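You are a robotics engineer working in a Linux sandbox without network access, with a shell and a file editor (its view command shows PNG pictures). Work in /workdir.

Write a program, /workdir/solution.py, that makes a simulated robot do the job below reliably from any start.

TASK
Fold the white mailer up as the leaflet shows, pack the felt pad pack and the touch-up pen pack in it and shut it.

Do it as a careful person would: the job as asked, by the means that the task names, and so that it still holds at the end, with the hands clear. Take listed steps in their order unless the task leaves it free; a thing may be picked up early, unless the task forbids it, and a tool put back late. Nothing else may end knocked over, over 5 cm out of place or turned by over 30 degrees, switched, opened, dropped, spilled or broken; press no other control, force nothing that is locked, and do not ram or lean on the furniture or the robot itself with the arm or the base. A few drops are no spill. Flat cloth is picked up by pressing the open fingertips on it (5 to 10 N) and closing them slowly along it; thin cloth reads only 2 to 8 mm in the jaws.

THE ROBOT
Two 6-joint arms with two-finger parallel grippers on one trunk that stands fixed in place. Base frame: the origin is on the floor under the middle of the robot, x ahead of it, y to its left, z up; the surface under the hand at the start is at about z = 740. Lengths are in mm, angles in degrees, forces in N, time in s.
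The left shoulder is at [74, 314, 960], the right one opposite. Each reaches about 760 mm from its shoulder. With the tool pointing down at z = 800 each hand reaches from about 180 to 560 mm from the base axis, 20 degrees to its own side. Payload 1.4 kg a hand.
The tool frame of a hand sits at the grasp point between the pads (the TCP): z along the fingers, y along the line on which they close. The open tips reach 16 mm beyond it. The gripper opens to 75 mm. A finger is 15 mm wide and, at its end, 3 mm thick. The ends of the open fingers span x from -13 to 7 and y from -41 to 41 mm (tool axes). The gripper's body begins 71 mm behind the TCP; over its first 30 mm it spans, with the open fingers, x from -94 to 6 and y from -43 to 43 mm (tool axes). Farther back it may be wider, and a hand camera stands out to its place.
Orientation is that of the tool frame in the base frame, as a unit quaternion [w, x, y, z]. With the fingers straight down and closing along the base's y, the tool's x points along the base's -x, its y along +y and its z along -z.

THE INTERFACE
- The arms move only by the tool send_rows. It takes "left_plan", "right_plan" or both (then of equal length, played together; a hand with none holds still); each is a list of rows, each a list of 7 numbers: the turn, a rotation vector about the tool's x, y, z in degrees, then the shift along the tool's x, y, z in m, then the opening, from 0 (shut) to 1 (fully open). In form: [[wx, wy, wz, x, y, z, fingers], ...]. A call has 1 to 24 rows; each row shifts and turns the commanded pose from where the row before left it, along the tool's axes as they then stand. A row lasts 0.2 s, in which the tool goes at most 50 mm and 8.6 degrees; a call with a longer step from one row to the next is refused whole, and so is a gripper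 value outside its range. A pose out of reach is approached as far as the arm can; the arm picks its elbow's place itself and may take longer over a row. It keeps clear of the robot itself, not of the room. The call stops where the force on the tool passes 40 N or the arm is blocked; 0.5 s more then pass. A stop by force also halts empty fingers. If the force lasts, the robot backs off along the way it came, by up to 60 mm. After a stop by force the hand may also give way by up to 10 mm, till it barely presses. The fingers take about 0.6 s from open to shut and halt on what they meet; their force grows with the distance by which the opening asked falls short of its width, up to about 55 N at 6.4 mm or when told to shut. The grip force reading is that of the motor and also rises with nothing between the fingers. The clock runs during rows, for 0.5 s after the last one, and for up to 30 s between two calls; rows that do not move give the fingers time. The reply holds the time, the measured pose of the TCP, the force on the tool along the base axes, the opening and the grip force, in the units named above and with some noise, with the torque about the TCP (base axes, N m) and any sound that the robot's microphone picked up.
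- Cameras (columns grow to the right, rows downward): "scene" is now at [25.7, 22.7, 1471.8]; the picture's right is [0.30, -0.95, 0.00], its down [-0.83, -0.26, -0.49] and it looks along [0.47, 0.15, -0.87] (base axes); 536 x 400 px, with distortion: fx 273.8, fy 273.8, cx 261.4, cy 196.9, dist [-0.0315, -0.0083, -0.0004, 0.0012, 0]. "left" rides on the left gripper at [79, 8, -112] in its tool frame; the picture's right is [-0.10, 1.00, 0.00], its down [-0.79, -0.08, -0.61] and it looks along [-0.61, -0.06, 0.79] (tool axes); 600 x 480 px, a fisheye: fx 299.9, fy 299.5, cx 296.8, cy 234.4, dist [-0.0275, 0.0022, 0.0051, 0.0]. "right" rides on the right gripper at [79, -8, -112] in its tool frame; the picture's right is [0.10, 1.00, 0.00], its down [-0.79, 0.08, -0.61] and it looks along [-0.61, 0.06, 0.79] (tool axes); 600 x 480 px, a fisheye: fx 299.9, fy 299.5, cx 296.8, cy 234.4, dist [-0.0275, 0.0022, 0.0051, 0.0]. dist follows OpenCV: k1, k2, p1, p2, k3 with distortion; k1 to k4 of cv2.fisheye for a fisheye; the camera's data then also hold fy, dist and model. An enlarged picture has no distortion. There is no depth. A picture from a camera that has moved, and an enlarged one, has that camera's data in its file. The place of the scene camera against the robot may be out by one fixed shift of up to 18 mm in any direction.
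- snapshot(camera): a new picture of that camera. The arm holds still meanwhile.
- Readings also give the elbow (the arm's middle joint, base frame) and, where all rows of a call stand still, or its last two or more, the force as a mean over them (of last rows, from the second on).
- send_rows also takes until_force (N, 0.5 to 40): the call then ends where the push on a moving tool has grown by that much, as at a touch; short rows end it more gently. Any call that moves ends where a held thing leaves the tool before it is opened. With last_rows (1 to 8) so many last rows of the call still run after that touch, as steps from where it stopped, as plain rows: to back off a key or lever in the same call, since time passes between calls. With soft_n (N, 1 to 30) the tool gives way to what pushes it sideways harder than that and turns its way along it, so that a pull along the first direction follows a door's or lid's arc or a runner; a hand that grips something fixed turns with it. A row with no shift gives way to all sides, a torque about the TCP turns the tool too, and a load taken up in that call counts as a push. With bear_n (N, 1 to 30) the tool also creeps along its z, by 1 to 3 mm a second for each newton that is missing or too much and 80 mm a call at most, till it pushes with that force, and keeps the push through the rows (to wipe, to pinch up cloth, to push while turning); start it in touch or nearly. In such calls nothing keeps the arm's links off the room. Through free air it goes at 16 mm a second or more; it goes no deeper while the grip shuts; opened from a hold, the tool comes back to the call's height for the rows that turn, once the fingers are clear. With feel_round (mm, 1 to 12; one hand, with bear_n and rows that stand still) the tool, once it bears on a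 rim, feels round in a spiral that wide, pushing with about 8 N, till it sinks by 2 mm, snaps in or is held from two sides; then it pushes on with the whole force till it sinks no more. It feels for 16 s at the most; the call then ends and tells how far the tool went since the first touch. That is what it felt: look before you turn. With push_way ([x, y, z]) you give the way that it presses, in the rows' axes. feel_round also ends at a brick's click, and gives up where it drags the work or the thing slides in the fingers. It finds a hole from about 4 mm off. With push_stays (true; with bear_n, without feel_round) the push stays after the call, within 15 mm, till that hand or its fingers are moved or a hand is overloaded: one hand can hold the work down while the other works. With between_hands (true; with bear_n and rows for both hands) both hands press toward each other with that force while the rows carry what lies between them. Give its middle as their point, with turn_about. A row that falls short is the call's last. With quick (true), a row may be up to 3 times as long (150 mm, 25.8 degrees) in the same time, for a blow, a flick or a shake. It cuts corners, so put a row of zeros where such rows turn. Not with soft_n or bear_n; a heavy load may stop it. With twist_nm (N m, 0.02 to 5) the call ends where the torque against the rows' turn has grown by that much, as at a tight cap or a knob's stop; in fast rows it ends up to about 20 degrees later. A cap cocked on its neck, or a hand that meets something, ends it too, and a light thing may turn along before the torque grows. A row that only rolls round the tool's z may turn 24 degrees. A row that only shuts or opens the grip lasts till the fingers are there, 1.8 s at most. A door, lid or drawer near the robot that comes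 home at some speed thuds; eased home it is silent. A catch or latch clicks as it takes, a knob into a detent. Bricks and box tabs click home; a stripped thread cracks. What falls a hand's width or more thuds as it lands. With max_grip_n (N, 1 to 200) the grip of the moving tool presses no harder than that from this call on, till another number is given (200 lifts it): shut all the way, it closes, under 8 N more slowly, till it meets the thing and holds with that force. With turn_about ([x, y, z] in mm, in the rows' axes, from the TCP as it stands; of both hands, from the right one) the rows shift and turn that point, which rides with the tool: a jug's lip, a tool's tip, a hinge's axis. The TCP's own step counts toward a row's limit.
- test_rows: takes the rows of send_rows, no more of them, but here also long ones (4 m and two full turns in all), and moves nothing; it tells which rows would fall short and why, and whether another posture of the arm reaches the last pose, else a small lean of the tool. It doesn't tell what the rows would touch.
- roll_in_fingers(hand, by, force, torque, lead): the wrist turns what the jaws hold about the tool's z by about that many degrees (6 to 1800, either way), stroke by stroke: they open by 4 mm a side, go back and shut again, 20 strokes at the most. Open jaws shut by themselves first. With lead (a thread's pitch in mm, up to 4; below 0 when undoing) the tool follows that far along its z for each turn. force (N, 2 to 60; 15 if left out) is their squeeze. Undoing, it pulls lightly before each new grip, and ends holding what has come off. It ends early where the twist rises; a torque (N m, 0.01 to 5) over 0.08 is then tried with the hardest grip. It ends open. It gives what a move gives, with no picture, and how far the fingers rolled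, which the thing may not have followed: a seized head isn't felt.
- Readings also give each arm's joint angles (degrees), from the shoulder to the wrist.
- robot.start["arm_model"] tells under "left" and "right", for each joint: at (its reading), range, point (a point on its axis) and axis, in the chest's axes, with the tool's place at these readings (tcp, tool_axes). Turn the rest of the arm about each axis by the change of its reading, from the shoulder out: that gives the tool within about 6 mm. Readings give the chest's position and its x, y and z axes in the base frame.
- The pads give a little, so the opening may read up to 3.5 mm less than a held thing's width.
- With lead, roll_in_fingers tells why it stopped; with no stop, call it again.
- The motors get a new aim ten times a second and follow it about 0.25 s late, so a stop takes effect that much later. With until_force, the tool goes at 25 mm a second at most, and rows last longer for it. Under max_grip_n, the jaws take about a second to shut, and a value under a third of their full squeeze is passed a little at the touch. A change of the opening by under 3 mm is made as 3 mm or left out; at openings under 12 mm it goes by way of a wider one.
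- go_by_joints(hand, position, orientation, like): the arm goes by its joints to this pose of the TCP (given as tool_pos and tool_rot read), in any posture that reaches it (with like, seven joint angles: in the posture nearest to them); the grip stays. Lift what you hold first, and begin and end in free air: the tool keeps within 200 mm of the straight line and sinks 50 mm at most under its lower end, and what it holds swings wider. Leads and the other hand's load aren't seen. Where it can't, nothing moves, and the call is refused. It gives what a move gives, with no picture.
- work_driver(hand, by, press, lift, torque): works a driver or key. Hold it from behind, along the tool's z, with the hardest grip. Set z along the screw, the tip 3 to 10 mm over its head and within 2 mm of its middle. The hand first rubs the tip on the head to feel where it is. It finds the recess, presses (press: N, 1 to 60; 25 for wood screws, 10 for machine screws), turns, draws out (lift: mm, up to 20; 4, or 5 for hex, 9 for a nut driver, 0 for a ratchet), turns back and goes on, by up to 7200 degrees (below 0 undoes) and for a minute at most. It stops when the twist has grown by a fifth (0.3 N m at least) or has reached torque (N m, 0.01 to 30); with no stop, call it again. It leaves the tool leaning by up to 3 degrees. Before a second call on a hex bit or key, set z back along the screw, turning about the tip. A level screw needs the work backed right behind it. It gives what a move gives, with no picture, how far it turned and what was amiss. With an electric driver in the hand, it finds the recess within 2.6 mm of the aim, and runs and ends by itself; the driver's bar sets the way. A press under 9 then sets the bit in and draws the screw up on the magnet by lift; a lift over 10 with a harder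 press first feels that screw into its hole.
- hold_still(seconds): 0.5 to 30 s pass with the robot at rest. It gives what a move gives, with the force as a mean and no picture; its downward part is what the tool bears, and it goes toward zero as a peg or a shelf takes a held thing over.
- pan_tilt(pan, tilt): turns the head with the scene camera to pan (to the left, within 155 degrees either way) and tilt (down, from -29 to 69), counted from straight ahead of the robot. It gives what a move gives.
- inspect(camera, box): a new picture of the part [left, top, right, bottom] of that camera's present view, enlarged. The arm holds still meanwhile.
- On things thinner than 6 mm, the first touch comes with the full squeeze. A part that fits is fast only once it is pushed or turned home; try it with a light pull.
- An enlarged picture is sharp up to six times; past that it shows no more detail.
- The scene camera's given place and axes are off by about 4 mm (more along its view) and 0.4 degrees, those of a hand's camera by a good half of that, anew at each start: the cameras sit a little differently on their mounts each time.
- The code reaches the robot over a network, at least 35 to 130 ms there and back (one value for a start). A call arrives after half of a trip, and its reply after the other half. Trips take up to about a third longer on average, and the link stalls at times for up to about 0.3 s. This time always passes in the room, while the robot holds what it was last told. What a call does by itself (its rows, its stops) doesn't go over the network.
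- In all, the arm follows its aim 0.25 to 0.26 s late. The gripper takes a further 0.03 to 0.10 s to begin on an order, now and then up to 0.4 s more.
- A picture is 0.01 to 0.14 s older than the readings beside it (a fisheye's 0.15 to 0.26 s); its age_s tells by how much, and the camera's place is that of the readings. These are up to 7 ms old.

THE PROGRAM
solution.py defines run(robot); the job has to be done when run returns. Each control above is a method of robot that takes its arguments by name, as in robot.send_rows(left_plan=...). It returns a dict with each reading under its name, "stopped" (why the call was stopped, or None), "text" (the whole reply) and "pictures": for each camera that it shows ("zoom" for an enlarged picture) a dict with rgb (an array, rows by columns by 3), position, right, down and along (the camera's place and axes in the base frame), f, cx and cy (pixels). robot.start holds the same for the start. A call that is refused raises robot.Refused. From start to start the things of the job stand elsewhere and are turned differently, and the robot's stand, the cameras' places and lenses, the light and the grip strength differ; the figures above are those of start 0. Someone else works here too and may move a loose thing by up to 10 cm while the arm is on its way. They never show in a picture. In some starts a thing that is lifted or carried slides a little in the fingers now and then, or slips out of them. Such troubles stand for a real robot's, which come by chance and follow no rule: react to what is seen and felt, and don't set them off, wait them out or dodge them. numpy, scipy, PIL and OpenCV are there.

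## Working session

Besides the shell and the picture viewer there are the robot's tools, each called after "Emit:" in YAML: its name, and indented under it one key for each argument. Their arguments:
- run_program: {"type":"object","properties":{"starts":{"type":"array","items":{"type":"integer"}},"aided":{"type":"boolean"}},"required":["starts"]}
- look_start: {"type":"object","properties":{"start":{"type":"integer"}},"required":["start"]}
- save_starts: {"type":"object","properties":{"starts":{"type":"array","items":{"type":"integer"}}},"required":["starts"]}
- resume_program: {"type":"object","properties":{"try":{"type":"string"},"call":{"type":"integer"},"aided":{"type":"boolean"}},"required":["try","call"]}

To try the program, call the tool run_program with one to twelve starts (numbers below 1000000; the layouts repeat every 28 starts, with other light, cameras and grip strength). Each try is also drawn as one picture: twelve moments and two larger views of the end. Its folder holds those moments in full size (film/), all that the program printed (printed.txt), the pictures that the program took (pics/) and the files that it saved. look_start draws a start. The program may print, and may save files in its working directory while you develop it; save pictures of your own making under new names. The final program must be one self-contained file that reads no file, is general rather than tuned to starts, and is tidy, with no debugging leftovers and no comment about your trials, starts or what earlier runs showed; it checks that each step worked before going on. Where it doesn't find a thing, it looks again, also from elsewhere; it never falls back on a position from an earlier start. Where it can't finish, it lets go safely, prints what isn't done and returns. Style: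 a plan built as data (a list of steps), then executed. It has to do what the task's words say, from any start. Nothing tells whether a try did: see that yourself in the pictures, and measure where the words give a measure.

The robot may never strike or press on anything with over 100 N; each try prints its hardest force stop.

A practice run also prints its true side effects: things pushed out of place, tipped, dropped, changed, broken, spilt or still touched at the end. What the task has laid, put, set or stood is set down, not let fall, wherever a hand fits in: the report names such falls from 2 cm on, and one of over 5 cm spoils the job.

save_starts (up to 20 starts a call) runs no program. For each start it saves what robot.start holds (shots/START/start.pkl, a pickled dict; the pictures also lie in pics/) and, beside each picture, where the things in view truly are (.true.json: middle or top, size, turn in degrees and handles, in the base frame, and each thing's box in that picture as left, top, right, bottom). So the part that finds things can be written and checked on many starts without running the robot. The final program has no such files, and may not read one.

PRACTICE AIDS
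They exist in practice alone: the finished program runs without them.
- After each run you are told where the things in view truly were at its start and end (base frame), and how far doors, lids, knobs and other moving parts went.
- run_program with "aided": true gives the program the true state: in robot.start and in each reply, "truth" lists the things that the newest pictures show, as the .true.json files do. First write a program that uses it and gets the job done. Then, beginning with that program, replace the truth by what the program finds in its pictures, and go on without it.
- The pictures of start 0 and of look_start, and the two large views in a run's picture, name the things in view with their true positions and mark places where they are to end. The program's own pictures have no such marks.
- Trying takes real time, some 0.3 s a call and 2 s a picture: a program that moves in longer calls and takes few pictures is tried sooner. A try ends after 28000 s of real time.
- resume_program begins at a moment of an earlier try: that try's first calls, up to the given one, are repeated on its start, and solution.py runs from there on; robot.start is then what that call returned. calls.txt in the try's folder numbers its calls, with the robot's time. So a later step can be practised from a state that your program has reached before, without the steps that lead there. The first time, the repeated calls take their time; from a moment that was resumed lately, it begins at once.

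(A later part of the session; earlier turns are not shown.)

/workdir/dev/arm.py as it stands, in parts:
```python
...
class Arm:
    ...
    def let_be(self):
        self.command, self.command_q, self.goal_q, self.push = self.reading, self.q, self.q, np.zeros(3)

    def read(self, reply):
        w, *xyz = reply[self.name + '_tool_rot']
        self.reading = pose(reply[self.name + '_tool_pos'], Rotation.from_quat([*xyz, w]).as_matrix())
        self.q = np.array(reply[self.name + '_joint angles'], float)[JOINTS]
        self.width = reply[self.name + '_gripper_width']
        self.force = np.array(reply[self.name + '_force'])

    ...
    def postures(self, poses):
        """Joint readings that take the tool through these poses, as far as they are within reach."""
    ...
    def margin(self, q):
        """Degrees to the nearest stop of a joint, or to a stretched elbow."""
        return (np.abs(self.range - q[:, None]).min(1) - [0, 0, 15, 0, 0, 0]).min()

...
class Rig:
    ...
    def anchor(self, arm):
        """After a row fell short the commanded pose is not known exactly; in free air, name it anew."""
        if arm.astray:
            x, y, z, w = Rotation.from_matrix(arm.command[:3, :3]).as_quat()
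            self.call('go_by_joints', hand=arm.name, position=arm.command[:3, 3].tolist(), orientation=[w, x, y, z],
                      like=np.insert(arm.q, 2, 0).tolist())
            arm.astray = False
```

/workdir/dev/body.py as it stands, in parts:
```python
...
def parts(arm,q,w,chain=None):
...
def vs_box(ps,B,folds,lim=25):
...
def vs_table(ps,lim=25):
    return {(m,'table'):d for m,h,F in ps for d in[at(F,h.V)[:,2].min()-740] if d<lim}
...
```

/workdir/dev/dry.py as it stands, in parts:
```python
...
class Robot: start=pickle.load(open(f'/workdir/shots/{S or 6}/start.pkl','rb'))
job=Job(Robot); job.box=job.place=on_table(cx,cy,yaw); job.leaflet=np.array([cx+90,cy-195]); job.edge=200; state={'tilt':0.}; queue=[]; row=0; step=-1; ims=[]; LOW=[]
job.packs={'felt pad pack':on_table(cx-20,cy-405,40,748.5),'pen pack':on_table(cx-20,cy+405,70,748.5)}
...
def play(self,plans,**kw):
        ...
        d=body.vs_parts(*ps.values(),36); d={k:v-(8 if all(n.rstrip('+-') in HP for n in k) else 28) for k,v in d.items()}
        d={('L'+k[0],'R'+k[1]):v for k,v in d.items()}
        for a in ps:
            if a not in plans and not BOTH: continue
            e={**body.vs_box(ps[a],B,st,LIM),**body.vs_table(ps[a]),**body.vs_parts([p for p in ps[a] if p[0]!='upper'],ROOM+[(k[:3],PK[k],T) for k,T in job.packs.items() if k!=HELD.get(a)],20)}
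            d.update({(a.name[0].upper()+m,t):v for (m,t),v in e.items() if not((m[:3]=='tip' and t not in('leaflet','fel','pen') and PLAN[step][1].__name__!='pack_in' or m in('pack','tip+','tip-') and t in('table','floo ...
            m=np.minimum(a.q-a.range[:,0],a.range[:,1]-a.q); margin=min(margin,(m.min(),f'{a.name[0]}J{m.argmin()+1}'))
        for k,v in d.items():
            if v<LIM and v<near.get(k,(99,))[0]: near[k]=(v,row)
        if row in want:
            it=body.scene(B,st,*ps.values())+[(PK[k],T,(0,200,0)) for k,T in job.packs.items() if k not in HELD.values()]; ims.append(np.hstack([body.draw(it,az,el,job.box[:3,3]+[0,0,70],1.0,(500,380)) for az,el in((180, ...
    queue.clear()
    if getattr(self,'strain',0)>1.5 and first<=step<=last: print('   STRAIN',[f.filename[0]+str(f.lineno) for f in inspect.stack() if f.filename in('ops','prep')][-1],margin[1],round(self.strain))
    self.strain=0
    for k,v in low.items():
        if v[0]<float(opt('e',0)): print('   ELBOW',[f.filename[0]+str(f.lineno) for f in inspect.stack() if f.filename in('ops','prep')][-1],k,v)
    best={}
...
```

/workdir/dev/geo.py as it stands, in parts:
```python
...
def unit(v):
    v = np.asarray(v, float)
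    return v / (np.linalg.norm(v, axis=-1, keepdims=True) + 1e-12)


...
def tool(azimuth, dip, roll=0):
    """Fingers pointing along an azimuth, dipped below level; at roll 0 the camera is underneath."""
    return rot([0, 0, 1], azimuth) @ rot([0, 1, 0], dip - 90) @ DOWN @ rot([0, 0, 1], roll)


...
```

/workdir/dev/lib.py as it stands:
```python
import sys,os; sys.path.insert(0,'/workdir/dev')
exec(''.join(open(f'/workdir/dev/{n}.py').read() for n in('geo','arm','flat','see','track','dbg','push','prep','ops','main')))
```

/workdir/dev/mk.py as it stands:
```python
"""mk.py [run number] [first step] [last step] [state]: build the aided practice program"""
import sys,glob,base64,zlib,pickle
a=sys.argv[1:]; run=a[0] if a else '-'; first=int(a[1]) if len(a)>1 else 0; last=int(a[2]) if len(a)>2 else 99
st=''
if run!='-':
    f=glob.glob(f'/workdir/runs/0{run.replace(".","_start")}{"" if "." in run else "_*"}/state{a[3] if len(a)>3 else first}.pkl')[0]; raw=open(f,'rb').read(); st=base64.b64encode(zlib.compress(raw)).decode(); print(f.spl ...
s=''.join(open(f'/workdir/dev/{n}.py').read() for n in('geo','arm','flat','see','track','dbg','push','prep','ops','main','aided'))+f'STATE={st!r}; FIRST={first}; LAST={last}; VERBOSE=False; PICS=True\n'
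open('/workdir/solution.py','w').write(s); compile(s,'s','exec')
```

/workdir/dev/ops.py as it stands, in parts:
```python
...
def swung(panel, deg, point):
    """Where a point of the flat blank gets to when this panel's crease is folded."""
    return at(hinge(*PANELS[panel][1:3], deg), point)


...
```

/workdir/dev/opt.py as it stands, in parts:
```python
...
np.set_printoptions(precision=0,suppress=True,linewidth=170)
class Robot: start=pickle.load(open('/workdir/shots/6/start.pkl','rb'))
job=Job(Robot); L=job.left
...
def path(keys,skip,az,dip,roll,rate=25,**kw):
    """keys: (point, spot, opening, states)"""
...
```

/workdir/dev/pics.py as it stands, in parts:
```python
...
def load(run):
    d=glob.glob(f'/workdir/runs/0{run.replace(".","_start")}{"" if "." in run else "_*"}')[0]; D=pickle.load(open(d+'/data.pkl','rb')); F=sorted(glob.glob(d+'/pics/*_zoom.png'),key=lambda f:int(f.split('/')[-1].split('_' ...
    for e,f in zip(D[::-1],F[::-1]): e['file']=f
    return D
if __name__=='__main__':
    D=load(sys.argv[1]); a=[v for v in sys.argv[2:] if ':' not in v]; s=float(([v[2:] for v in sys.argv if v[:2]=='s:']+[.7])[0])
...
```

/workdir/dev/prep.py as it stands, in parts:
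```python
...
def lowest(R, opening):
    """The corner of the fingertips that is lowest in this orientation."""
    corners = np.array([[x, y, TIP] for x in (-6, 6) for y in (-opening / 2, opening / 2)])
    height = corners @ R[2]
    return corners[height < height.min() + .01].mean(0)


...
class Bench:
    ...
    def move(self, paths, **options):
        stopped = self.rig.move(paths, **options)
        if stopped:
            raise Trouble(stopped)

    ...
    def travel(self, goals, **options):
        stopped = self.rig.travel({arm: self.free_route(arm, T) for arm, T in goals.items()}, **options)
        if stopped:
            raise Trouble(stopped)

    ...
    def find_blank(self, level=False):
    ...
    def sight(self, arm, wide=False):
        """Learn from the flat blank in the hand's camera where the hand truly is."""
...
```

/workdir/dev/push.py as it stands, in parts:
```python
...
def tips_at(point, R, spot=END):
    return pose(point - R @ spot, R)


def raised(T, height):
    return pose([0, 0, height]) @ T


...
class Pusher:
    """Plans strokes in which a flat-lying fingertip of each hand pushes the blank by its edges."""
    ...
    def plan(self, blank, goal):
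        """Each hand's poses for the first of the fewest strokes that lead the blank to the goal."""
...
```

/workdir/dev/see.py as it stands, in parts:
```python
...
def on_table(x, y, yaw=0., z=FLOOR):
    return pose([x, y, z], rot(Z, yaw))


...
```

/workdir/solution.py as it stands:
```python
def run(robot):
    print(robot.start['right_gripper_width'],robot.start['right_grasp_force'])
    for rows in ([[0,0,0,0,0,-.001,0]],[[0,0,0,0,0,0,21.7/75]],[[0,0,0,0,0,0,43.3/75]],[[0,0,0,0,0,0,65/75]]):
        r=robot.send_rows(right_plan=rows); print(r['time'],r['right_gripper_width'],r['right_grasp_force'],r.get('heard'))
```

View /tmp/m.png

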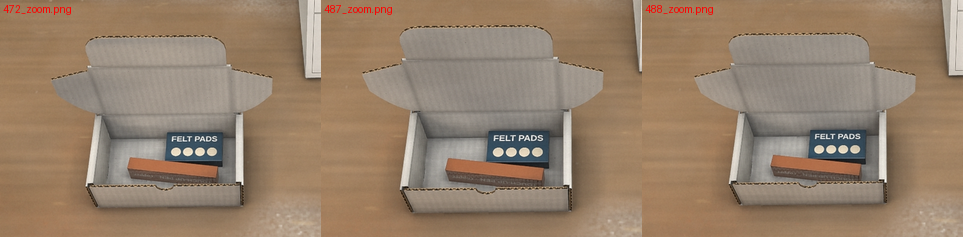

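```bash
cd /workdir/dev; awk '/== fold the left front ear in try 0/,/== fold the right front ear in try 1/' ../runs/093_start11/log.txt | cut -c1-210 | head -30; python dry.py 12 15 440 118 0 l:3 2>&1 | cut -c1-200;
```

```text
== fold the left front ear in try 0 (12) call 204
  209 held: back=88 @462,78,741 | r[-11 -29  -4]w0
  210 look [445.   73.6] -0.4 q0.93 front=86 back=87 lfe=-8 lbe=-13 rfe=-8 rbe=-14
  212 at:  | l[-76 118  16]w0
    213 {'the left forearm leant on something, up to 11 N': ''} stopped in row 23 (left hand): the arm was blocked (forearm on something outside); the commanded pose is now the measured one
  214 trouble stopped in row 23 (left hand): the arm was blocked (forearm on something outside); the commanded pose is now the measured one: back=87 front=76 lfe=153 @457,77,741 y2 | l[-42  53  15]w0
  221 look [440.1  71.7] 2.6 q0.94 front=75 back=87 lfe=85 lbe=-12 rfe=-9 rbe=-12
== fold the left front ear in try 1 (12) call 221
  223 held: back=86 lfe=85 | r[ -4 -21   3]w0
  224 look [439.8  72.3] 2.4 q0.93 front=75 back=86 lbe=-13 rfe=-9 rbe=-12 lfe=87
  226 at:  | l[-29 111  16]w0
  228 ear: front=69 lfe=172 | l[-51  55  15]w0
  230 off: lfe=103 @456,77,741 | l[-30 114  17]w0
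  234 look [439.9  72.3] 2.8 q0.93 front=69 back=86 lbe=-12 rfe=-10 rbe=-12 lfe=105
== fold the left back ear in try 0 (13) call 234
  236 at: lbe=-14 @457,77,741 | l[ 82 126  14]w0
  238 ear: back=74 lbe=172 @456,77,741 y3 | l[45 53 17]w0
  240 off: lbe=96 | l[ 21 114  15]w0
  244 look [439.3  71.9] 3.3 q0.93 front=69 back=73 lbe=96 rfe=-10 rbe=-12 lw=2
== fold the right front ear in try 0 (14) call 244
  249 held:  | l[-14  25  -2]w0
  250 look [439.   71.1] 3.4 q0.93 front=69 back=73 rfe=-9 rbe=-14
  252 at: front=70 rfe=-5 @457,78,741 | r[-46 -91  34]w0
  254 ear: rfe=-2 | r[-25 -26  46]w0
  256 off:  | r[  0 -86  40]w0
  260 look [439.6  71.9] 3.5 q0.93 front=70 back=73 rfe=-2 rbe=-13
== fold the right front ear in try 1 (14) call 260
12 fold_ear ('left', 'front') row 790
   o231 rows 791-796: Lm5/tuck:-1@791 
   o231 rows 797-805: Lm5/tuck:-0@797 
   o236 rows 854-877: Lm5/left wing:-5@874 Ltip+/left front ear:-3@858 Lfinger-/front:-0@874 
   o239 rows 878-889: Lm5/left wing:1@878 Lfinger-/left front ear:2@878 
13 fold_ear ('left', 'back') row 903
   o234 rows 922-934: Ltip-/left back ear:-4@933 
   o236 rows 935-958: Ltip-/left back ear:-6@936 
14 fold_ear ('right', 'front') row 997
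   o231 rows 1034-1043: Lm5/tuck:-1@1037 
   o236 rows 1061-1084: Rtip-/right front ear:-3@1065 Rfinger+/front:-0@1081 
   o239 rows 1085-1096: Rfinger+/right front ear:2@1085 
15 fold_ear ('right', 'back') row 1110
   o234 rows 1129-1141: Rtip+/right back ear:-4@1140 
   o236 rows 1142-1165: Rtip+/right back ear:-6@1143 
```

```bash
cd /workdir/dev; cat > /tmp/e.py <<'E'
import sys,pickle,numpy as np
sys.path.insert(0,'/workdir/dev')
from lib import *
import body
class Robot: start=pickle.load(open('/workdir/shots/6/start.pkl','rb'))
job=Job(Robot)
PL=((445,74),(440,120),(434,20),(390,20))
def chk(Tf,st,w=0,arms=None,n=4,skip=('tip',)):
    out={}
    for arm in arms or (job.left,job.right):
      for pl in PL:
        job.box=on_table(*pl)
        q=[*arm.postures([Tf(arm)])]
        if not q: out[arm.name[0]+'reach']=-99; continue
        m=arm.margin(q[0]); k=arm.name[0]+'margin'
        if m<min(6,out.get(k,99)): out[k]=m
        if q[0][2]<40: out[arm.name[0]+'elbow']=q[0][2]-40
        s={k.replace('my',arm.name):v for k,v in st.items()}
        for (m,t),v in {**body.vs_box(body.parts(arm,q[0],w),job.box,s,14),**body.vs_table(body.parts(arm,q[0],w))}.items():
            if m[:3] in skip: continue
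            k=arm.name[0].upper()+m.rstrip('+-')+'/'+t.replace(arm.name,'my')
            if v<out.get(k,99): out[k]=v
    return ' '.join(f'{k}:{v:.0f}' for k,v in sorted(out.items(),key=lambda t:t[1])[:n])
if __name__=='__main__':
  for a in(150,180):
    for ang in[(-100,42,0),(-108,40,0),(-100,36,0),(-100,32,0),(-104,32,0),(-104,28,0),(-96,34,0),(-100,36,-20),(-100,36,20),(-102,56,0),(-102,66,0)]:
        def Tf(arm):
            p=swung('front',86,swung('left front ear',a,[-67.5,89.5+37,-7])); p[2]=16
            return job.way(arm,p,tool(*ang))[0]
        print(a,ang,chk(Tf,{'front':86,'back':88,'my front ear':min(a-4,172),'my back ear':-10}))
E
python /tmp/e.py
```

```text
150 (-100, 42, 0) Rfinger/my front ear:6 Lfinger/my front ear:6 Rfinger/front:11 Lfinger/front:11
150 (-108, 40, 0) lmargin:4 Lm5/my wing:6 Rfinger/my front ear:9 Lfinger/my front ear:9
150 (-100, 36, 0) Rfinger/my front ear:8 Lfinger/my front ear:8 Rfinger/front:11 Lfinger/front:11
150 (-100, 32, 0) Rcam/my inner:2 Lcam/my inner:2 Rcam/table:4 Lcam/table:4
150 (-104, 32, 0) lreach:-99 Rcam/my inner:2 Lcam/my inner:2 Rcam/table:4
150 (-104, 28, 0) lreach:-99 Rcam/my inner:-9 Lcam/my inner:-9 Rcam/table:-8
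150 (-96, 34, 0) Rcam/my inner:8 Lcam/my inner:8 Rfinger/my front ear:8 Lfinger/my front ear:8
150 (-100, 36, -20) Lbody/my wing:3 Rbody/my wing:3 Lbody/lid:4 Rbody/lid:4
150 (-100, 36, 20) lreach:-99 lmargin:2 Lfinger/my front ear:4 Rfinger/my front ear:4
150 (-102, 56, 0) Lm5/tuck:-13 Rm5/tuck:-13 Rfinger/my front ear:1 Lfinger/my front ear:1
150 (-102, 66, 0) Lm5/tuck:-18 Rm5/tuck:-14 Rfinger/my front ear:-2 Lfinger/my front ear:-2
180 (-100, 42, 0) Lfinger/my front ear:-6 Rfinger/my front ear:-6 Lfinger/front:-5 Rfinger/front:-5
180 (-108, 40, 0) Lm5/my wing:-4 Lfinger/my front ear:-2 Rfinger/my front ear:-2 Lfinger/front:-1
180 (-100, 36, 0) Rfinger/my front ear:-5 Lfinger/my front ear:-5 Rfinger/front:-5 Lfinger/front:-5
180 (-100, 32, 0) Rfinger/my front ear:-5 Lfinger/my front ear:-5 Rfinger/front:-5 Lfinger/front:-5
180 (-104, 32, 0) Rfinger/my front ear:-2 Lfinger/my front ear:-2 Rfinger/front:-2 Lfinger/front:-2
180 (-104, 28, 0) lreach:-99 Lcam/my inner:-9 Rcam/my inner:-9 Rcam/table:-8
180 (-96, 34, 0) Rfinger/my front ear:-7 Lfinger/my front ear:-7 Rfinger/front:-7 Lfinger/front:-7
180 (-100, 36, -20) Lfinger/my front ear:-1 Rfinger/my front ear:-1 Lfinger/front:-1 Rfinger/front:-1
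180 (-100, 36, 20) lreach:-99 Rfinger/front:-10 Lfinger/front:-10 Rfinger/my front ear:-10
180 (-102, 56, 0) Rfinger/my front ear:-6 Lfinger/my front ear:-6 Rfinger/front:-5 Lfinger/front:-5
180 (-102, 66, 0) Rfinger/front:-6 Lfinger/front:-6 Rfinger/my front ear:-6 Lfinger/my front ear:-6
```

```bash
cd /workdir/dev; cat > /tmp/e2.py <<'E'
exec(open('/tmp/e.py').read().split("if __name__")[0])
for a in(150,180):
    for ang in[(-104,35,-10),(-103,35,-15),(-102,34,-12),(-105,34,-8),(-101,33,-18),(-104,37,-10)]:
        def Tf(arm):
            p=swung('front',86,swung('left front ear',a,[-67.5,89.5+37,-7])); p[2]=16
            return job.way(arm,p,tool(*ang))[0]
        print(a,ang,chk(Tf,{'front':86,'back':90,'my front ear':min(a-4,172),'my back ear':-10},arms=[job.left],n=6))
for ang in[(-62,54,0),(-62,48,0),(-55,54,0),(-55,48,0),(-50,52,0),(-62,44,0)]:
    R=tool(*ang)
    print(ang,chk(lambda arm:job.way(arm,[-5,24,1.5],R,lowest(R,0))[0],{'front':86,'back':90,'my front ear':95,'my back ear':95}))
E
python /tmp/e2.py
```

```text
150 (-104, 35, -10) Lbracket/my wing:5 Lcam/my inner:8 Lbody/my wing:10 Lbody/lid:10 Lbody/tuck:11 Lcam/table:11
150 (-103, 35, -15) Lbracket/my wing:3 Lbody/my wing:4 Lbody/lid:4 Lcam/my inner:8 Lfinger/my front ear:11 Lcam/table:12
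150 (-102, 34, -12) Lcam/my inner:6 Lbracket/my wing:7 Lbody/my wing:8 Lcam/table:8 Lbody/lid:9 Lfinger/my front ear:12
150 (-105, 34, -8) Lbracket/my wing:6 Lcam/my inner:6 Lcam/table:8 Lm5/my wing:11 Lbody/my wing:11 Lstalk/my inner:12
150 (-101, 33, -18) Lbody/my wing:0 Lbody/lid:2 Lcam/my inner:3 Lcam/table:6 Lbracket/my wing:9 Lstalk/my inner:10
150 (-104, 37, -10) Lbracket/my wing:5 Lm5/my wing:10 Lfinger/my front ear:11 Lbody/lid:11 Lbody/my wing:11 Lbody/tuck:11
180 (-104, 35, -10) Lfinger/my front ear:-1 Lfinger/front:0 Lm5/my wing:3 Lcam/my inner:8 Lcam/table:11 Lstalk/my inner:13
180 (-103, 35, -15) Lfinger/my front ear:-1 Lfinger/front:1 Lm5/my wing:4 Lcam/my inner:7 Lcam/table:12 Lcarriage/front:14
180 (-102, 34, -12) Lfinger/my front ear:-1 Lfinger/front:-0 Lcam/my inner:5 Lm5/my wing:6 Lcam/table:8 Lstalk/my inner:12
180 (-105, 34, -8) Lfinger/my front ear:-1 Lfinger/front:1 Lm5/my wing:4 Lcam/my inner:5 Lcam/table:8 Lstalk/my inner:11
180 (-101, 33, -18) Lfinger/my front ear:-0 Lfinger/front:0 Lcam/my inner:3 Lcam/table:6 Lm5/my wing:9 Lstalk/my inner:9
180 (-104, 37, -10) Lfinger/my front ear:-1 Lfinger/front:0 Lm5/my wing:2 Lcam/my inner:13 Lcarriage/front:13 Lcam/table:17
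(-62, 54, 0) Lm5/tuck:-9 Rm5/tuck:-1 Rbody/lid:2 Lbody/lid:3
(-62, 48, 0) Lm5/tuck:-1 Rcarriage/front:1 Lcarriage/front:1 Rfinger/front:4
(-55, 54, 0) Lm5/tuck:-3 Lbody/lid:2 Rcarriage/front:3 Lcarriage/front:3
(-55, 48, 0) Lcarriage/front:-1 Rcarriage/front:-1 Lfinger/front:2 Rfinger/front:2
(-50, 52, 0) Lcarriage/front:0 Rcarriage/front:1 Rfinger/front:2 Lfinger/front:2
(-62, 44, 0) Rcarriage/front:-1 Lcarriage/front:-1 Rbody/front:2 Lbody/front:2
```

```bash
cd /workdir/dev; sed -i "s/job.leaflet=np.array(\[cx+90,cy-195\])/job.leaflet=np.array([cx,cy])+eval(opt('f','90,-195'))/" dry.py; for f in 100,-160 100,-100; do echo F $f; python dry.py 5 27 434 40 0 l:20 f:$f 2>&1 | grep -o '^[0-9]* [a-z_]* \|[LR][a-z0-9+-]*/leaflet:[-0-9]*\|TROUBLE.*' | tr '\n' ' '; echo; done
```

```text
F 100,-160
5 calibrate  6 raise_front                                         7 push_front              8 push_back                          9 push_back                       10 spread_wing              11 spread_wing                          12 fold_ear                       13 fold_ear              14 fold_ear                       15 fold_ear     Rtip+/leaflet:18          16 square_wall                 17 square_wall           18 lift_flap                                         19 roll_flap                                                  20 lift_flap                                               21 roll_flap                                                  22 pack_in                             23 pack_in                 24 fold_tuck                                               25 fold_wing                                26 fold_wing                                            27 shut_lid                             
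F 100,-100
5 calibrate  6 raise_front                                         7 push_front              8 push_back                          9 push_back                       10 spread_wing              11 spread_wing                          12 fold_ear                       13 fold_ear              14 fold_ear                       15 fold_ear     Rtip+/leaflet:18          16 square_wall                 17 square_wall           18 lift_flap                                         19 roll_flap                                                  20 lift_flap                                               21 roll_flap                                                  22 pack_in                             23 pack_in                 24 fold_tuck                                               25 fold_wing                                26 fold_wing                                            27 shut_lid                             
```

```bash
cd /workdir/dev; sed -i "s/            if v<LIM and v<near.get(k,(99,))\[0\]: near\[k\]=(v,row)/            if v<LIM and v<near.get(k,(99,))[0] and re.search(opt('o',''),'\/'.join(k)): near[k]=(v,row)/" dry.py; for f in 100,-160 100,-100; do (python dry.py 5 27 434 40 0 l:20 f:$f o:leaflet b:1 2>&1 | grep -B1 'leaflet\|TROUBLE' | cut -c1-110 | grep -v '^--' | head -24 > /tmp/f$f.txt) & done; wait; head -30 /tmp/f100*.txt
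```

```text
==> /tmp/f100,-100.txt <==
15 fold_ear ('right', 'back') row 1203
   o234 rows 1222-1234: Rtip+/leaflet:18@1229 

==> /tmp/f100,-160.txt <==
15 fold_ear ('right', 'back') row 1203
   o234 rows 1222-1234: Rtip+/leaflet:18@1229 
```

```bash
cd /workdir/runs; awk '/== slide the mailer/,/== calibrate the arms there/' 093_start12/log.txt | grep -v 'sight' | cut -c1-150 | awk 'NR<34 || NR%9==0' | head -48; echo; awk '/== slide the mailer/,/== calibrate the arms there/' 093_start10/log.txt | grep -v 'sight' | cut -c1-170 | head -40
```

```text
== slide the mailer between the hands try 0 (4) call 57
  blank [402.4  39.2] -20.0
  70 stroke 6 of 6: @428,49,742 y-16 | l[-98 -73   0]w0 r[ 105 -102    1]w0
  blank [417.   47.5] -16.2
  84 stroke 6 of 6: @432,22,742 y-3 | l[-109   85    1]w0 r[   2 -222   -1]w0
  blank [420.2  20.2] -3.2
  94 stroke 2 of 2: @431,19,742 y-2 | l[-86 131   0]w0 r[-123   60    0]w0
  blank [419.4  17.3] -2.0
  117 stroke 12 of 12: @427,38,742 y-13 | l[166  99   1]w0 r[-161  -19    0]w0
  blank [415.7  36.8] -13.1
  131 stroke 5 of 5: @430,17,742 y-3 | l[-105   96    1]w0 r[ -10 -217   -1]w0
  blank [418.5  15.8] -2.8
  141 stroke 2 of 2: @429,16,742 y-2 | l[-88 133   0]w0 r[-123   58   -1]w0
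  blank [418.   14.7] -2.3
  157 stroke 6 of 6: @433,25,742 y-19 | l[240  23   0]w0 r[-116  -99    1]w0
  blank [421.3  23.5] -18.8
  173 stroke 7 of 7: @433,2,742 y-9 | l[-132   80    0]w0 r[ -11 -226    0]w0
  blank [421.7   0.8] -9.3
  185 stroke 4 of 4: @433,-10,742 y-4 | l[-108  113    1]w0 r[ -33 -208   -1]w0
  blank [421.9 -10.9] -4.0
  197 stroke 3 of 3: @431,1,742 y-9 | l[225  72  -1]w0 r[ -99 -119    1]w0
  blank [419.5  -0.4] -8.8
  213 stroke 4 of 4: @436,25,742 y-11 | l[-53 214   0]w0 r[  28 -192    0]w0
  blank [424.4  23.7] -10.7
  230 stroke 5 of 5: @429,10,742 y-5 | l[-117  101    2]w0 r[-141   28    0]w0
  blank [417.9   8.6] -4.5
  243 stroke 2 of 2: @433,8,742 y-3 | l[-84 134  -1]w0 r[ -42 -192    0]w0
  blank [422.    6.7] -2.4
  256 stroke 4 of 4: @431,4,741 y-10 | l[224  47  -2]w0 r[-109 -129    0]w0
  blank [419.1   2.7] -9.7
  269 stroke 4 of 4: @430,-7,742 y-4 | l[-108  114    1]w0 r[ -33 -207   -1]w0
  blank [418.9  -8. ] -4.0
  279 stroke 2 of 2:  | l[-86 136   0]w0 r[-122   62   -1]w0
  blank [419.2  -8.4] -3.9
  357 stroke 2 of 2:  | l[-88 135   0]w0 r[-125   60   -1]w0
  blank [419.2  -9.7] -3.5
  488 stroke 2 of 2:  | l[-81 146  -1]w0 r[-121   72   -2]w0
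  blank [418.8 -10.9] -3.0
  627 stroke 3 of 4:  | l[-84 138  -1]w0 r[-124   21   -1]w0
  682 stroke 2 of 2: @401,21,742 y2 | l[223  73  -1]w0 r[ -89 -137   -1]w0

== slide the mailer between the hands try 0 (4) call 45
  blank [417.2 124.5] -112.6
  62 stroke 10 of 10: @387,83,742 y260 | l[ -31 -149    1]w0 r[240 105  -1]w0
  blank [375.7  88.1] -101.0
  79 stroke 8 of 8: @402,130,742 y255 | l[ 86 129  -1]w0 r[209 -34  -1]w0
  blank [391.7 134.1] -105.7
  97 stroke 9 of 9: @418,137,742 y260 | l[ -73 -136    0]w0 r[205 129  -1]w0
  blank [407.3 141.4] -100.6
  116 stroke 11 of 11: @398,134,742 y-67 | l[ -68 -110    0]w0 r[-54 161  -1]w0
  blank [387.4 138. ] -66.8
  138 stroke 13 of 13: @405,114,742 y-32 | l[-138   32    0]w0 r[202 -25  -1]w0
  blank [394.4 118.4] -31.8
    147 {} stopped in row 2 (right hand): the force on the tool passed its limit at 40 N (the readings are from after the stop); the commanded pose is now the measured on
  147 stroke 2 of 12: @406,113,742 y-31 | l[-116  -30   -1]w0 r[  78 -145    1]w0
  blank [395.6 117.6] -31.7
    156 {} stopped in row 2 (right hand): the force on the tool passed its limit at 40 N (the readings are from after the stop); the commanded pose is now the measured on
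  156 stroke 2 of 12:  | l[-118  -27   -1]w0 r[  75 -147    2]w0
  blank [395.6 117.6] -31.7
    165 {} stopped in row 2 (right hand): the force on the tool passed its limit at 40 N (the readings are from after the stop); the commanded pose is now the measured on
  165 stroke 2 of 12:  | l[-125  -29   -1]w0 r[  76 -149    2]w0
  blank [395.6 117.6] -31.7
    174 {} stopped in row 2 (right hand): the force on the tool passed its limit at 40 N (the readings are from after the stop); the commanded pose is now the measured on
  174 stroke 2 of 12:  | l[-118  -27   -1]w0 r[  77 -145    1]w0
  blank [395.6 117.6] -31.7
    183 {} stopped in row 2 (right hand): the force on the tool passed its limit at 40 N (the readings are from after the stop); the commanded pose is now the measured on
  183 stroke 2 of 12:  | l[-123  -29   -1]w0 r[  76 -150    2]w0
  blank [395.6 117.6] -31.7
  203 stroke 12 of 12: @460,92,742 y-19 | l[-37 -92  -1]w0 r[186 -88  -1]w0
  blank [448.2  97.7] -19.5
  216 stroke 5 of 5: @443,73,742 y-14 | l[-116   97    2]w0 r[  61 -201    0]w0
  blank [431.5  77.8] -14.7
    225 {} stopped in row 2 (right hand): the force on the tool passed its limit at 40 N (the readings are from after the stop); the commanded pose is now the measured on
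  225 stroke 2 of 6: @442,73,742 | l[-122  -72   -1]w0 r[  76 -151    1]w0
  blank [431.4  77.8] -14.7
  239 stroke 6 of 6: @465,78,742 y-4 | l[-78 -88  -1]w0 r[ 125 -111    0]w0
  blank [454.   82.1] -3.8
  252 stroke 5 of 5: @460,61,742 y3 | l[-115  100    2]w0 r[-138   27    1]w0
  blank [449.   65.5] 3.1
  267 stroke 5 of 5: @454,80,742 | l[ 49 208  -1]w0 r[-101 -111    1]w0
  blank [442.3  84.5] 3.1
```

```bash
cd /workdir/runs; grep -B1 -A1 'drawn' */log.txt | cut -c1-170 | head -30; grep -il 'drag' */solution.py | tr '\n' ' ' | cut -c1-600; ls ../old
```

```text
076_start10/log.txt-== 23 close_up ('left',) call 479 try 0
076_start10/log.txt:  484 drawn: lfe=89 @455,80,741 | l[-20   9  26]w0
076_start10/log.txt-  look [444.4  84.1] 2.4 front=89 back=89 lfe=89 lbe=89 lo=90 lt=81 li=99 rfe=90 rbe=90 ro=90 rt=81 ri=98
--
077_start10/log.txt-== 23 close_up ('left',) call 479 try 0
077_start10/log.txt:  484 drawn: @455,80,741 | l[-9  7 21]w0
077_start10/log.txt-  look [444.1  84.7] 2.7 front=89 back=89 lfe=90 lbe=89 lo=90 lt=81 li=99 rfe=90 rbe=90 ro=90 rt=81 ri=98
--
080_start10/log.txt-== 23 close_up ('left',) call 464 try 0
080_start10/log.txt:  469 drawn: @459,81,741 y7 | l[-9 -9 20]w0
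080_start10/log.txt-  look [447.7  85.4] 6.2 front=89 back=89 lfe=89 lbe=89 lo=90 lt=82 li=97 rfe=89 rbe=89 ro=90 rt=80 ri=99
--
081_start1/log.txt-== 7 push_front ('right', 'rear of floor', 152) call 429 try 0
081_start1/log.txt:  431 drawn: front=59 @448,-3,741 | l[12 50 -1]w0
081_start1/log.txt-  look [443.2  16.5] 2.3 front=59 back=38
--
081_start4/log.txt-  look [399.4  15.5] 18.2 front=84 back=86 lfe=-5 lbe=-9 rfe=-5 rbe=-9
081_start4/log.txt:  324 drawn: back=83 @432,38,741 y19 | r[ -9 -22  -2]w0
081_start4/log.txt-  look [420.6  26.2] 19.2 front=84 back=83 lfe=-5 lbe=-9 rfe=-5 rbe=-9
--
092_start7/log.txt-== fold the right back ear in try 0 (15) call 402
092_start7/log.txt:  404 drawn: @441,83,741 | l[-6 23  0]w1
092_start7/log.txt-  405 look [443.9  79.7] -1.6 q0.90 front=72 back=74 rbe=-14 lw=3
--
092_start8/log.txt-  278 look [445.5  11.7] -0.9 q0.92 front=88 back=87 rt=-2 ro=2
092_start8/log.txt:  280 drawn: back=87 @439,22,741 | l[-6 24 -2]w0
092_start8/log.txt-  281 look [439.1  15.9] -0.8 q0.92 front=88 back=85 lid=2 rt=-5 ri=2 ro=3
--
092_start9/log.txt-  389 look [447.3  49.1] 0.7 q0.90 front=86 back=88
092_start9/log.txt:  391 drawn: back=87 @440,71,741 | l[-6 21 -2]w0
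aided_ctx12.py
cal1.py
cal2.py
cal3.py
cal4.py
cal5.py
cal6.py
cal7.py
dev1
e1.py
e10.py
e11.py
e12.py
e13.py
e14.py
e15.py
e16.py
e2.py
e3.py
e4.py
e5.py
e6.py
e7.py
e8.py
e9.py
f1.py
f2.py
f3.py
f4.py
f5.py
handview.py
lib0.py
main_ctx15.py
ops_ctx10.py
ops_ctx12.py
ops_ctx15.py
ops_ctx9.py
ops_run49.py
ops_run55.py
reach.py
see_ctx6.py
solution_092.py
tips.py
```

```bash
cd /workdir; grep -n -i 'drag' old/*.py old/dev1/* dev/*.py 2>/dev/null | cut -c1-200 | head; ls runs | tr '\n' ' ' | cut -c1-1200; for r in runs/05[6-9]* runs/06[0-7]*; do echo -n "$r: "; grep -h -o 'def \(drag\|slide_blank\|shove\|draw_[a-z]*\|bring[a-z_]*\)(.*' -A1 $r/solution.py 2>/dev/null | tr '\n' ' ' | cut -c1-120; echo; done
```

```text
002_start0 003_start3 004_start12 004_start3 004_start6 005_start12 005_start6 006_start6 007_start6 008_start6 009_start6 010_start6 011_start6 012_start12 012_start6 013_start12 013_start6 014_start3 014_start6 015_start6 016_start6 017_start6 018_start6 019_start6 020_start6 021_start6 022_start6 023_start6 024_start6 025_start6 026_start6 027_start6 028_start6 029_start6 030_start6 031_start6 032_start6 033_start6 034_start6 035_start6 036_start6 037_start6 038_start6 039_start6 040_start6 041_start6 042_start6 043_start6 044_start6 045_start6 046_start6 047_start6 048_start6 049_start6 050_start6 051_start6 052_start6 053_start6 054_start6 055_start6 056_start10 056_start5 057_start5 058_start5 059_start10 060_start10 061_start10 062_start10 063_start10 064_start10 065_start10 066_start10 067_start10 068_start10 069_start10 070_start10 071_start10 072_start10 073_start10 074_start10 075_start10 076_start10 077_start10 078_start10 079_start10 080_start10 081_start1 081_start2 081_start3 081_start4 082_start2 083_start0 083_start1 083_start3 083_start4 084_start4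 085_start4 086_start3 087_start3 088_start4 088_start5 088_start6 088_start7 089_start4 090_start7 091_start4 092_sta
runs/056_start10: def slide_blank(self): 

runs/056_start5: def slide_blank(self): 

runs/057_start5: def slide_blank(self): 

runs/058_start5: def slide_blank(self): 

runs/059_start10: def slide_blank(self): 

runs/060_start10: def slide_blank(self): 

runs/061_start10: def slide_blank(self): 

runs/062_start10: def slide_blank(self): 

runs/063_start10: def slide_blank(self): 

runs/064_start10: def slide_blank(self): 

runs/065_start10: def slide_blank(self): 

runs/066_start10: def shove(self, paths): -- def slide_blank(self): 

runs/067_start10: def shove(self, paths): -- def slide_blank(self): 
```

```bash
cd /workdir/runs; grep -A34 'def slide_blank' 056_start5/solution.py | cut -c1-170; for r in 056_start5 056_start10 057_start5 058_start5; do echo $r; grep -v 'sight\|pack' $r/log.txt | tail -8 | cut -c1-150; done
```

```text
    def slide_blank(self):
        """Slide and turn the flat blank to its place with a fingertip of each hand, stroke by stroke."""
        for _ in range(10):
            self.find_blank()
            if self.in_place():
                return
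            paths, blank = self.stroke(self.route()), self.box
            self.travel({arm: raised(path[0], 50) for arm, path in paths.items()})
            self.move({arm: [0] for arm in paths})
            if not any([self.sight(arm) for arm in paths]):
                self.find_blank()
                if np.abs(at(self.box, EDGE_POINT) - at(blank, EDGE_POINT)).max() > 8:
                    continue
                self.travel({arm: raised(path[0], 50) for arm, path in paths.items()})
            self.move({arm: [path[0], [0, 0, -6]] for arm, path in paths.items()}, speed=8, rest=1)
            self.move({arm: [(B, list(1.5 * unit(gap(A, B)[0]) - 6 * Z)) for A, B in zip(path, path[1:])]
                       for arm, path in paths.items()}, speed=12, rest=2)
            self.log('stroke %s' % np.r_[at(self.box, [0, 0, 0])[:2], heading(self.box), len(paths[self.left])])
            self.move({arm: [[0, 0, 0], raised(path[-1], 60)] for arm, path in paths.items()}, speed=12)
        raise Trouble('the mailer does not follow the fingers')


BERTHS = {'pen pack': (1, 16, 0, 11, 28), 'felt pad pack': (17, 51, 18, 16, 0)}
HOLD = (-5, 24, -62, 54)


def swung(panel, deg, point):
    """Where a point of the flat blank gets to when this panel's crease is folded."""
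    return at(hinge(*PANELS[panel][1:3], deg), point)


def along(t, keys, *values):
    return [np.interp(t, keys, v) for v in values]


056_start5
  130 stroke [446.9  14.6   4.7   2. ]: @451,2,741 y4 | l[18 97  5]w0 r[ -3 -89   6]w0
    132 {'taken': ''} None
  blank [446.2  15.1] 4.0 off [-4.8 13.1  0. ] -0.3
    136 {'taken': ''} None
    137 {'taken': ''} None
  139 stroke [446.2  15.1   4.    2. ]:  | l[18 97  5]w0 r[  1 -90   6]w0
TROUBLE the mailer does not follow the fingers
  141 end:  | l[20 97 65]w0 r[ -3 -89  64]w0
056_start10
  126 stroke [444.6  94.3  -2.6   2. ]:  | l[10 90  5]w0 r[ 15 -96   4]w0
    128 {'taken': ''} None
  blank [444.6  94.1] -2.6 off [-10.8   4.5   0. ] -0.3
    132 {'taken': ''} None
    133 {'taken': ''} None
  135 stroke [444.6  94.1  -2.6   2. ]: @455,89,741 | l[10 89  5]w0 r[ 15 -97   4]w0
TROUBLE the mailer does not follow the fingers
  137 end: @455,89,742 | l[ 4 87 64]w0 r[ 15 -98  62]w0
057_start5
    99 {'stops so far': '1, the hardest at 44 N'} None
    100 {'stops so far': '1, the hardest at 44 N'} None
    101 {'stops so far': '1, the hardest at 44 N'} None
    103 {'stops so far': '1, the hardest at 44 N'} None
    104 {'stops so far': '1, the hardest at 44 N'} None
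    105 {'stops so far': '1, the hardest at 44 N'} None
    106 {'stops so far': '1, the hardest at 44 N'} None
    107 {'stops so far': '1, the hardest at 44 N'} None
058_start5
== 4 experiment [] call 50
```

```bash
cd /workdir/runs; for r in 056_start10 056_start5; do grep 'stroke\|blank' $r/log.txt | cut -c1-130 | head -14; echo; done; cat 058_start5/printed.txt | cut -c1-200 | head -24; grep -A26 'def experiment' 058_start5/solution.py | cut -c1-190
```

```text
  blank [417.4 124.6] -112.6 off [-10.7   4.3   0. ] -0.2
  blank [417.2 124.5] -112.6 off [-10.7   4.2   0. ] -0.1
== 4 slide_blank [] call 45
  blank [417.2 124.5] -112.6 off [-10.7   4.2   0. ] -0.1
  54 stroke [ 417.2  124.5 -112.6   20. ]: @467,162,741 y-86 | l[-62 -88   5]w0 r[37 63  3]w0
  blank [456.7 166.7] -85.3 off [-10.4   3.9   0. ] -0.2
  63 stroke [456.7 166.7 -85.3  19. ]: @467,173,742 y-52 | l[-62 -78   5]w0 r[94 11  2]w0
  blank [456.6 176.7] -51.6 off [-10.3   4.1   0. ] -0.3
  72 stroke [456.6 176.7 -51.6  12. ]: @465,107,741 y-15 | l[-21 -33   5]w0 r[151 -80   2]w0
  blank [455.2 109.7] -13.8 off [-10.8   4.5   0. ] -0.1
  81 stroke [455.2 109.7 -13.8   4. ]: @459,96,741 y-7 | l[-24  71   5]w0 r[  32 -104    4]w0
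  blank [449.   99.8] -7.1 off [-11.    4.4   0. ] -0.2
  90 stroke [449.   99.8  -7.1   3. ]: @457,94,741 y-5 | l[-7 83  5]w0 r[ 20 -97   4]w0
  blank [446.7  97.4] -4.8 off [-10.7   4.4   0. ] -0.2

  blank [441.8  62.9] 111.8 off [-5.3 12.8  0. ] -0.1
  blank [441.9  63. ] 111.8 off [-5.2 12.9  0. ] -0.1
== 4 slide_blank [] call 50
  blank [441.9  62.9] 111.8 off [-5.2 12.8  0. ] -0.1
  58 stroke [441.9  62.9 111.8  16. ]: @475,5,741 y86 | l[ 19 -64   3]w0 r[-83  91   5]w0
  blank [470.1  17.6] 85.8 off [-5.1 13.3  0. ] -0.2
  67 stroke [470.1  17.6  85.8  16. ]: @494,-15,742 y64 | l[ 78 -26   3]w0 r[-82  63   5]w0
  blank [489.3  -1.7] 63.2 off [-5.5 13.2  0. ] -0.1
  76 stroke [489.3  -1.7  63.2  21. ]: @468,-18,742 y32 | l[101  36   3]w0 r[-90  54   4]w0
  blank [462.6  -4.3] 31.5 off [-5.4 13.7  0. ] -0.3
  85 stroke [462.6  -4.3  31.5   8. ]: @462,-11,741 y18 | l[70 89  4]w0 r[-62 -41   5]w0
  blank [457.4   3.3] 17.4 off [-5.  13.5  0. ] -0.4
  94 stroke [457.4   3.3  17.4   5. ]: @458,-4,741 y11 | l[ 40 101   4]w0 r[-36 -69   6]w0
  blank [453.3   9.7] 10.9 off [-4.9 13.3  0. ] -0.1

5 0.5 90 -40 (0, 0) got -17 [-28.  12.] at [240.   0.] [-78.   1.] slip [ -32. -116.] [-4. 18.] lag [-10.  -2.] [-0. -0.]
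5 0.5 90 40 (0, 0) got 22 [-33.  -8.] at [232. -61.] [-85.  62.] slip [ 0. 33.] [-23. -83.] lag [-2.  1.] [-5.  3.]
2.5 0.5 90 -40 (0, 0) got -9 [-44.  -1.] at [238. -17.] [-79.   7.] slip [ -52. -149.] [ 8. 17.] lag [-5. -0.] [-0.  1.]
9 0.5 90 40 (0, 0) got 24 [-35.  -9.] at [ 168. -106.] [-86. 111.] slip [4. 8.] [-33. -56.] lag [-5.  1.] [22. 10.]
5 0.5 70 -40 (0, 0) got -10 [-51.  -0.] at [233. -58.] [-86.  38.] slip [ -84. -143.] [8. 9.] lag [-6. -4.] [-1.  2.]
5 0.2 90 -40 (0, 0) got -11 [-47.  -4.] at [239. -39.] [-79.   8.] slip [ -49. -129.] [3. 7.] lag [15. -5.] [-3.  3.]
5 0.8 90 -30 (0, 0) got -7 [-45.   0.] at [237. -29.] [-80.   0.] slip [ -36. -136.] [3. 6.] lag [-15.  -4.] [ 5. -1.]
5 0.5 90 0 (-50, 0) got 0 [22. -1.] at [232. -60.] [-86. -35.] slip [3. 7.] [ 6. 18.] lag [-14.  -1.] [-3.  2.]
5 0.5 90 0 (0, 60) got 0 [  1. -24.] at [231. -60.] [-87. -35.] slip [27. -5.] [25. -3.] lag [-1. -4.] [2. 2.]
5 0.5 90 0 (40, -60) got -1 [-17.  14.] at [232. -62.] [-82. -10.] slip [-14.  -7.] [-20. -18.] lag [ 2. -3.] [-1.  7.]
end call 110 
def experiment(self):
    def box(): 
        self.eyes.zoom(at(self.box,EDGE_POINT)); self.true=true_box(self.rig.reply,self.true); self.box=self.gauge@self.true
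    for N,ff,az,dip,turn_,shift in((5,.5,90,50,-40,(0,0)),(5,.5,90,50,40,(0,0)),(2.5,.5,90,50,-40,(0,0)),(9,.5,90,50,40,(0,0)),(5,.5,70,50,-40,(0,0)),(5,.2,90,50,-40,(0,0)),(5,.8,90,50,-30,(
        B=self.box; hub=pose(38*X); goal=slid(B@hub,[*shift,turn_]); goal[:2,3]=[450,60] if turn_ else goal[:2,3]
        route=[T@inv(hub) for T in between([B@hub,goal])]; paths={}; P=at(route[len(route)//2],G)
        for arm in(self.left,self.right):
            R=tool(-az*arm.side,dip); g=G[np.argmax(arm.side*P[:,1]-.8*np.abs(P[:,0]-440))]
            paths[arm]=[tips_at(at(T,g),R,lowest(R,0)) for T in route]
        try:
            self.travel({a:raised(p[0],50) for a,p in paths.items()}); self.move({a:[0] for a in paths})
            self.move({a:[p[0],[0,0,-N]] for a,p in paths.items()},speed=8,rest=1); p0={a:at(a.now,END) for a in paths}
            self.move({a:[(Q,list(ff*N*unit(gap(A,Q)[0])-N*Z)) for A,Q in zip(p,p[1:])] for a,p in paths.items()},speed=12,rest=2)
        except Trouble as e: print(str(e)[:60]); self.move({a:[raised(a.goal,60)] for a in paths}); box(); continue
        p1={a:at(a.now,END) for a in paths}
        self.move({a:[[0,0,0],raised(p[-1],60)] for a,p in paths.items()},speed=12); box()
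        print(N,ff,az,turn_,shift,'got',round(heading(self.box)-heading(B)),gap(goal,self.box@hub)[0][:2].round(),'at',*[at(inv(B),p0[a])[:2].round() for a in paths],'slip',*[(at(inv(self.bo
Job.experiment=experiment; PLAN[FIRST]=('experiment',); LAST=FIRST+1
```

```bash
cd /workdir/dev; cat /tmp/x.py | head -20; cp ops.py ../old/ops_ctx16.py; cp prep.py ../old/prep_ctx16.py; python mk.py 93.10 4 5; cat >> ../solution.py <<'E'
def experiment(self):
    for a in self.holds: a.read(self.rig.reply); a.let_be(); a.astray=True; self.rig.anchor(a)
    pusher = Pusher((self.left, self.right), self.edge, self.leaflet, self.packs)
    self.find_blank(); path=pusher.plan(self.box,self.place)[self.right]; a=self.right
    z=path[0][:3,2]; az=np.degrees(np.arctan2(z[1],z[0])); way=unit(gap(*path[:2])[0]); print('az',az,'way',way,at(inv(self.box)@path[0],END))
    self.travel({a:raised(path[0],50)}); self.move({a:[0]}); self.sight(a)
    for dip,press,ff,up in((38,1.5,.8,0),(38,0,.8,0),(38,0,0,0),(33,1.5,.8,0),(33,0,.8,0),(38,0,.8,1),(30,1.5,.8,0)):
        P=[raised(tips_at(at(T,END)-8*way,tool(az,dip,90)),up) for T in path[:2]]
        self.rig.move({a:[raised(P[0],8),(P[0],[0,0,-1.5])]},speed=8); o=f'{dip} {press} {ff} {up}: down {at(a.now,END)-at(a.goal,END)} F{a.force}'
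        s=self.rig.move({a:[(P[1],list(ff*way-press*Z))]},speed=7); print(o,'step',at(a.now,END)-at(P[1],END),a.force,bool(s),'q',a.q.round())
        self.rig.move({a:[([0,0,0],raised(a.now,6)),raised(a.now,30)]},speed=14); a.astray=bool(s); self.rig.anchor(a)
PLAN[4]=Step('x',experiment,(),lambda j:j.tries>0)
E
```

```text
_go=Bench.go
def _stepgo(self,arm,*w,**k):
    if len(w)!=14: return _go(self,arm,*w,**k)
    for i in range(0,14,2):
        _go(self,arm,*w[i:i+2],**{**k,'rest':0}); self.log(f'q{arm.q.round()} g{(arm.goal_q-arm.q).round()}',True)
    raise SystemExit
Bench.go=_stepgo
_run=run
def run(robot):
    try: _run(robot)
    except SystemExit: pass
093_start10 call 45
```

Emit:
resume_program:
  try: "093_start10"
  call: 139
  aided: true

```text
start 10: the program ran to its end; ended at 208 s after 29 calls; force stops 1, the hardest at 40 N; side effects: none; picture: runs/097_start10/film.png
truly, at the start (base frame, mm): white mailer middle [428.0, 120.0, 741.0], turned 158.0 degrees; felt pad pack middle [365.0, -318.0, 748.0], turned -48.0 degrees; white mailer inside top [426.0, 116.0, 743.0], turned 158.0 degrees; touch-up pen pack middle [378.0, 398.0, 748.0], turned 151.0 degrees; white mailer tuck flap middle [339.0, -97.0, 741.0], turned to -0.0 degrees (shut 90.0, open 0.0); white mailer lid middle [367.0, -27.0, 741.0], turned to -0.0 degrees (shut 90.0, open 0.0); white mailer right lid wing middle [272.0, 12.0, 741.0], turned to 0.0 degrees (shut 90.0, open 0.0); white mailer left lid wing middle [462.0, -67.0, 741.0], turned to 0.0 degrees (shut 90.0, open 0.0); white mailer right front ear middle [354.0, 236.0, 741.0], turned to -0.0 degrees (shut 90.0, open 0.0); white mailer back wall middle [397.0, 46.0, 741.0], turned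 to -0.0 degrees (shut 90.0, open 0.0); white mailer right outer wall middle [315.0, 167.0, 741.0], turned to -0.0 degrees (shut 90.0, open 0.0); white mailer right wall top middle [285.0, 179.0, 741.0], turned to -0.0 degrees (shut 90.0, open 0.0); white mailer right inner wall middle [256.0, 191.0, 741.0], turned to -0.0 degrees (shut 90.0, open 0.0); white mailer right back ear middle [294.0, 90.0, 741.0], turned to 0.0 degrees (shut 90.0, open 0.0); white mailer front wall middle [458.0, 194.0, 741.0], turned to 0.0 degrees (shut 90.0, open 0.0); white mailer left back ear middle [502.0, 4.0, 741.0], turned to 0.0 degrees (shut 90.0, open 0.0)
truly, at the end (base frame, mm): white mailer middle [405.0, 114.0, 742.0], turned -122.0 degrees; felt pad pack middle [365.0, -318.0, 748.0], turned -48.0 degrees; white mailer inside top [408.0, 112.0, 743.0], turned -122.0 degrees; touch-up pen pack middle [420.0, 481.0, 748.0], turned 151.0 degrees; white mailer right back ear middle [413.0, -23.0, 742.0], turned to 0.0 degrees (shut 90.0, open 0.0); white mailer left front ear middle [396.0, 251.0, 742.0], turned to 0.0 degrees (shut 90.0, open 0.0); white mailer right wall top middle [324.0, -18.0, 742.0], turned to 0.0 degrees (shut 90.0, open 0.0); white mailer right inner wall middle [307.0, -45.0, 742.0], turned to 0.0 degrees (shut 90.0, open 0.0); white mailer right outer wall middle [341.0, 9.0, 742.0], turned to -0.0 degrees (shut 90.0, open 0.0); white mailer right lid wing middle [487.0, -58.0, 742.0], turned to 0.0 degrees (shut 90.0, open 0.0); white mailer left outer wall middle [469.0, 218.0, 742.0], turned to 0.0 degrees (shut 90.0, open 0.0); white mailer left wall top middle [486.0, 246.0, 742.0], turned to -0.0 degrees (shut 90.0, open 0.0); white mailer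 left inner wall middle [502.0, 273.0, 742.0], turned to 0.0 degrees (shut 90.0, open 0.0); white mailer front wall middle [337.0, 156.0, 742.0], turned to 0.0 degrees (shut 90.0, open 0.0); white mailer right front ear middle [279.0, 59.0, 742.0], turned to 0.0 degrees (shut 90.0, open 0.0); white mailer back wall middle [474.0, 72.0, 742.0], turned to -0.0 degrees (shut 90.0, open 0.0)
truly, parts that move: white mailer tuck flap turns from 90 (shut) to 0 (open) degrees: -0 at the start, -0 to -0 on the way, 0 at the end; white mailer lid turns from 90 (shut) to 0 (open) degrees: -0 at the start, -0 to -0 on the way, 0 at the end; white mailer right lid wing turns from 90 (shut) to 0 (open) degrees: 0 at the start, 0 to 0 on the way, 0 at the end; white mailer left lid wing turns from 90 (shut) to 0 (open) degrees: 0 at the start, 0 to 0 on the way, 0 at the end; white mailer right front ear turns from 90 (shut) to 0 (open) degrees: -0 at the start, -0 to -0 on the way, 0 at the end; white mailer back wall turns from 90 (shut) to 0 (open) degrees: -0 at the start, -0 to -0 on the way, -0 at the end; white mailer right outer wall turns from 90 (shut) to 0 (open) degrees: -0 at the start, -0 to -0 on the way, -0 at the end; white mailer right wall top turns from 90 (shut) to 0 (open) degrees: -0 at the start, -0 to -0 on the way, 0 at the end
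az 39.99999999999999 way [0.5 0.8 0. ] [  77.  -150.9    1. ]
38 1.5 0.8 0: down [-2.6 -1.1 -1.8] F[-1.5 -2.2  5.8] step [-5.1 -6.3 -0.1] [-0.6  0.5  0.8] True q [ 24.  43. 147. -60.  75.  81.]
38 0 0.8 0: down [-2.6 -0.7 -1.2] F[-4.5 -3.   6.8] step [1.  1.1 2.4] [-0.7 -0.6  0.1] False q [ 25.  43. 146. -60.  76.  81.]
38 0 0 0: down [-3.1 -0.7 -0.9] F[-3.8 -2.6  4.5] step [0.2 0.  0.5] [0.  0.  0.1] False q [ 25.  43. 146. -60.  76.  81.]
33 1.5 0.8 0: down [-1.1 -0.1 -0.8] F[-1.4 -2.7  5.2] step [-0.6 -0.9 -0.3] [-1.3 -1.8  0.7] False q [ 24.  48. 148. -72.  75.  82.]
33 0 0.8 0: down [-1.3 -0.7 -0.5] F[-2.8 -2.3  1.2] step [1.3 0.4 1.6] [-0.3 -0.6 -0.1] False q [ 24.  48. 148. -72.  75.  82.]
38 0 0.8 1: down [-2.4 -1.2 -1.8] F[-2.1 -1.3  4.2] step [0.7 1.  1.8] [-0.7 -0.9  2.2] False q [ 25.  43. 146. -60.  76.  81.]
30 1.5 0.8 0: down [-1.9  0.3 -0.7] F[-1.3 -2.4  5.3] step [-1.  -0.1 -0.3] [-2.  -1.6  2.8] False q [ 24.  52. 148. -78.  75.  82.]
end call 74 looks off: 0
```

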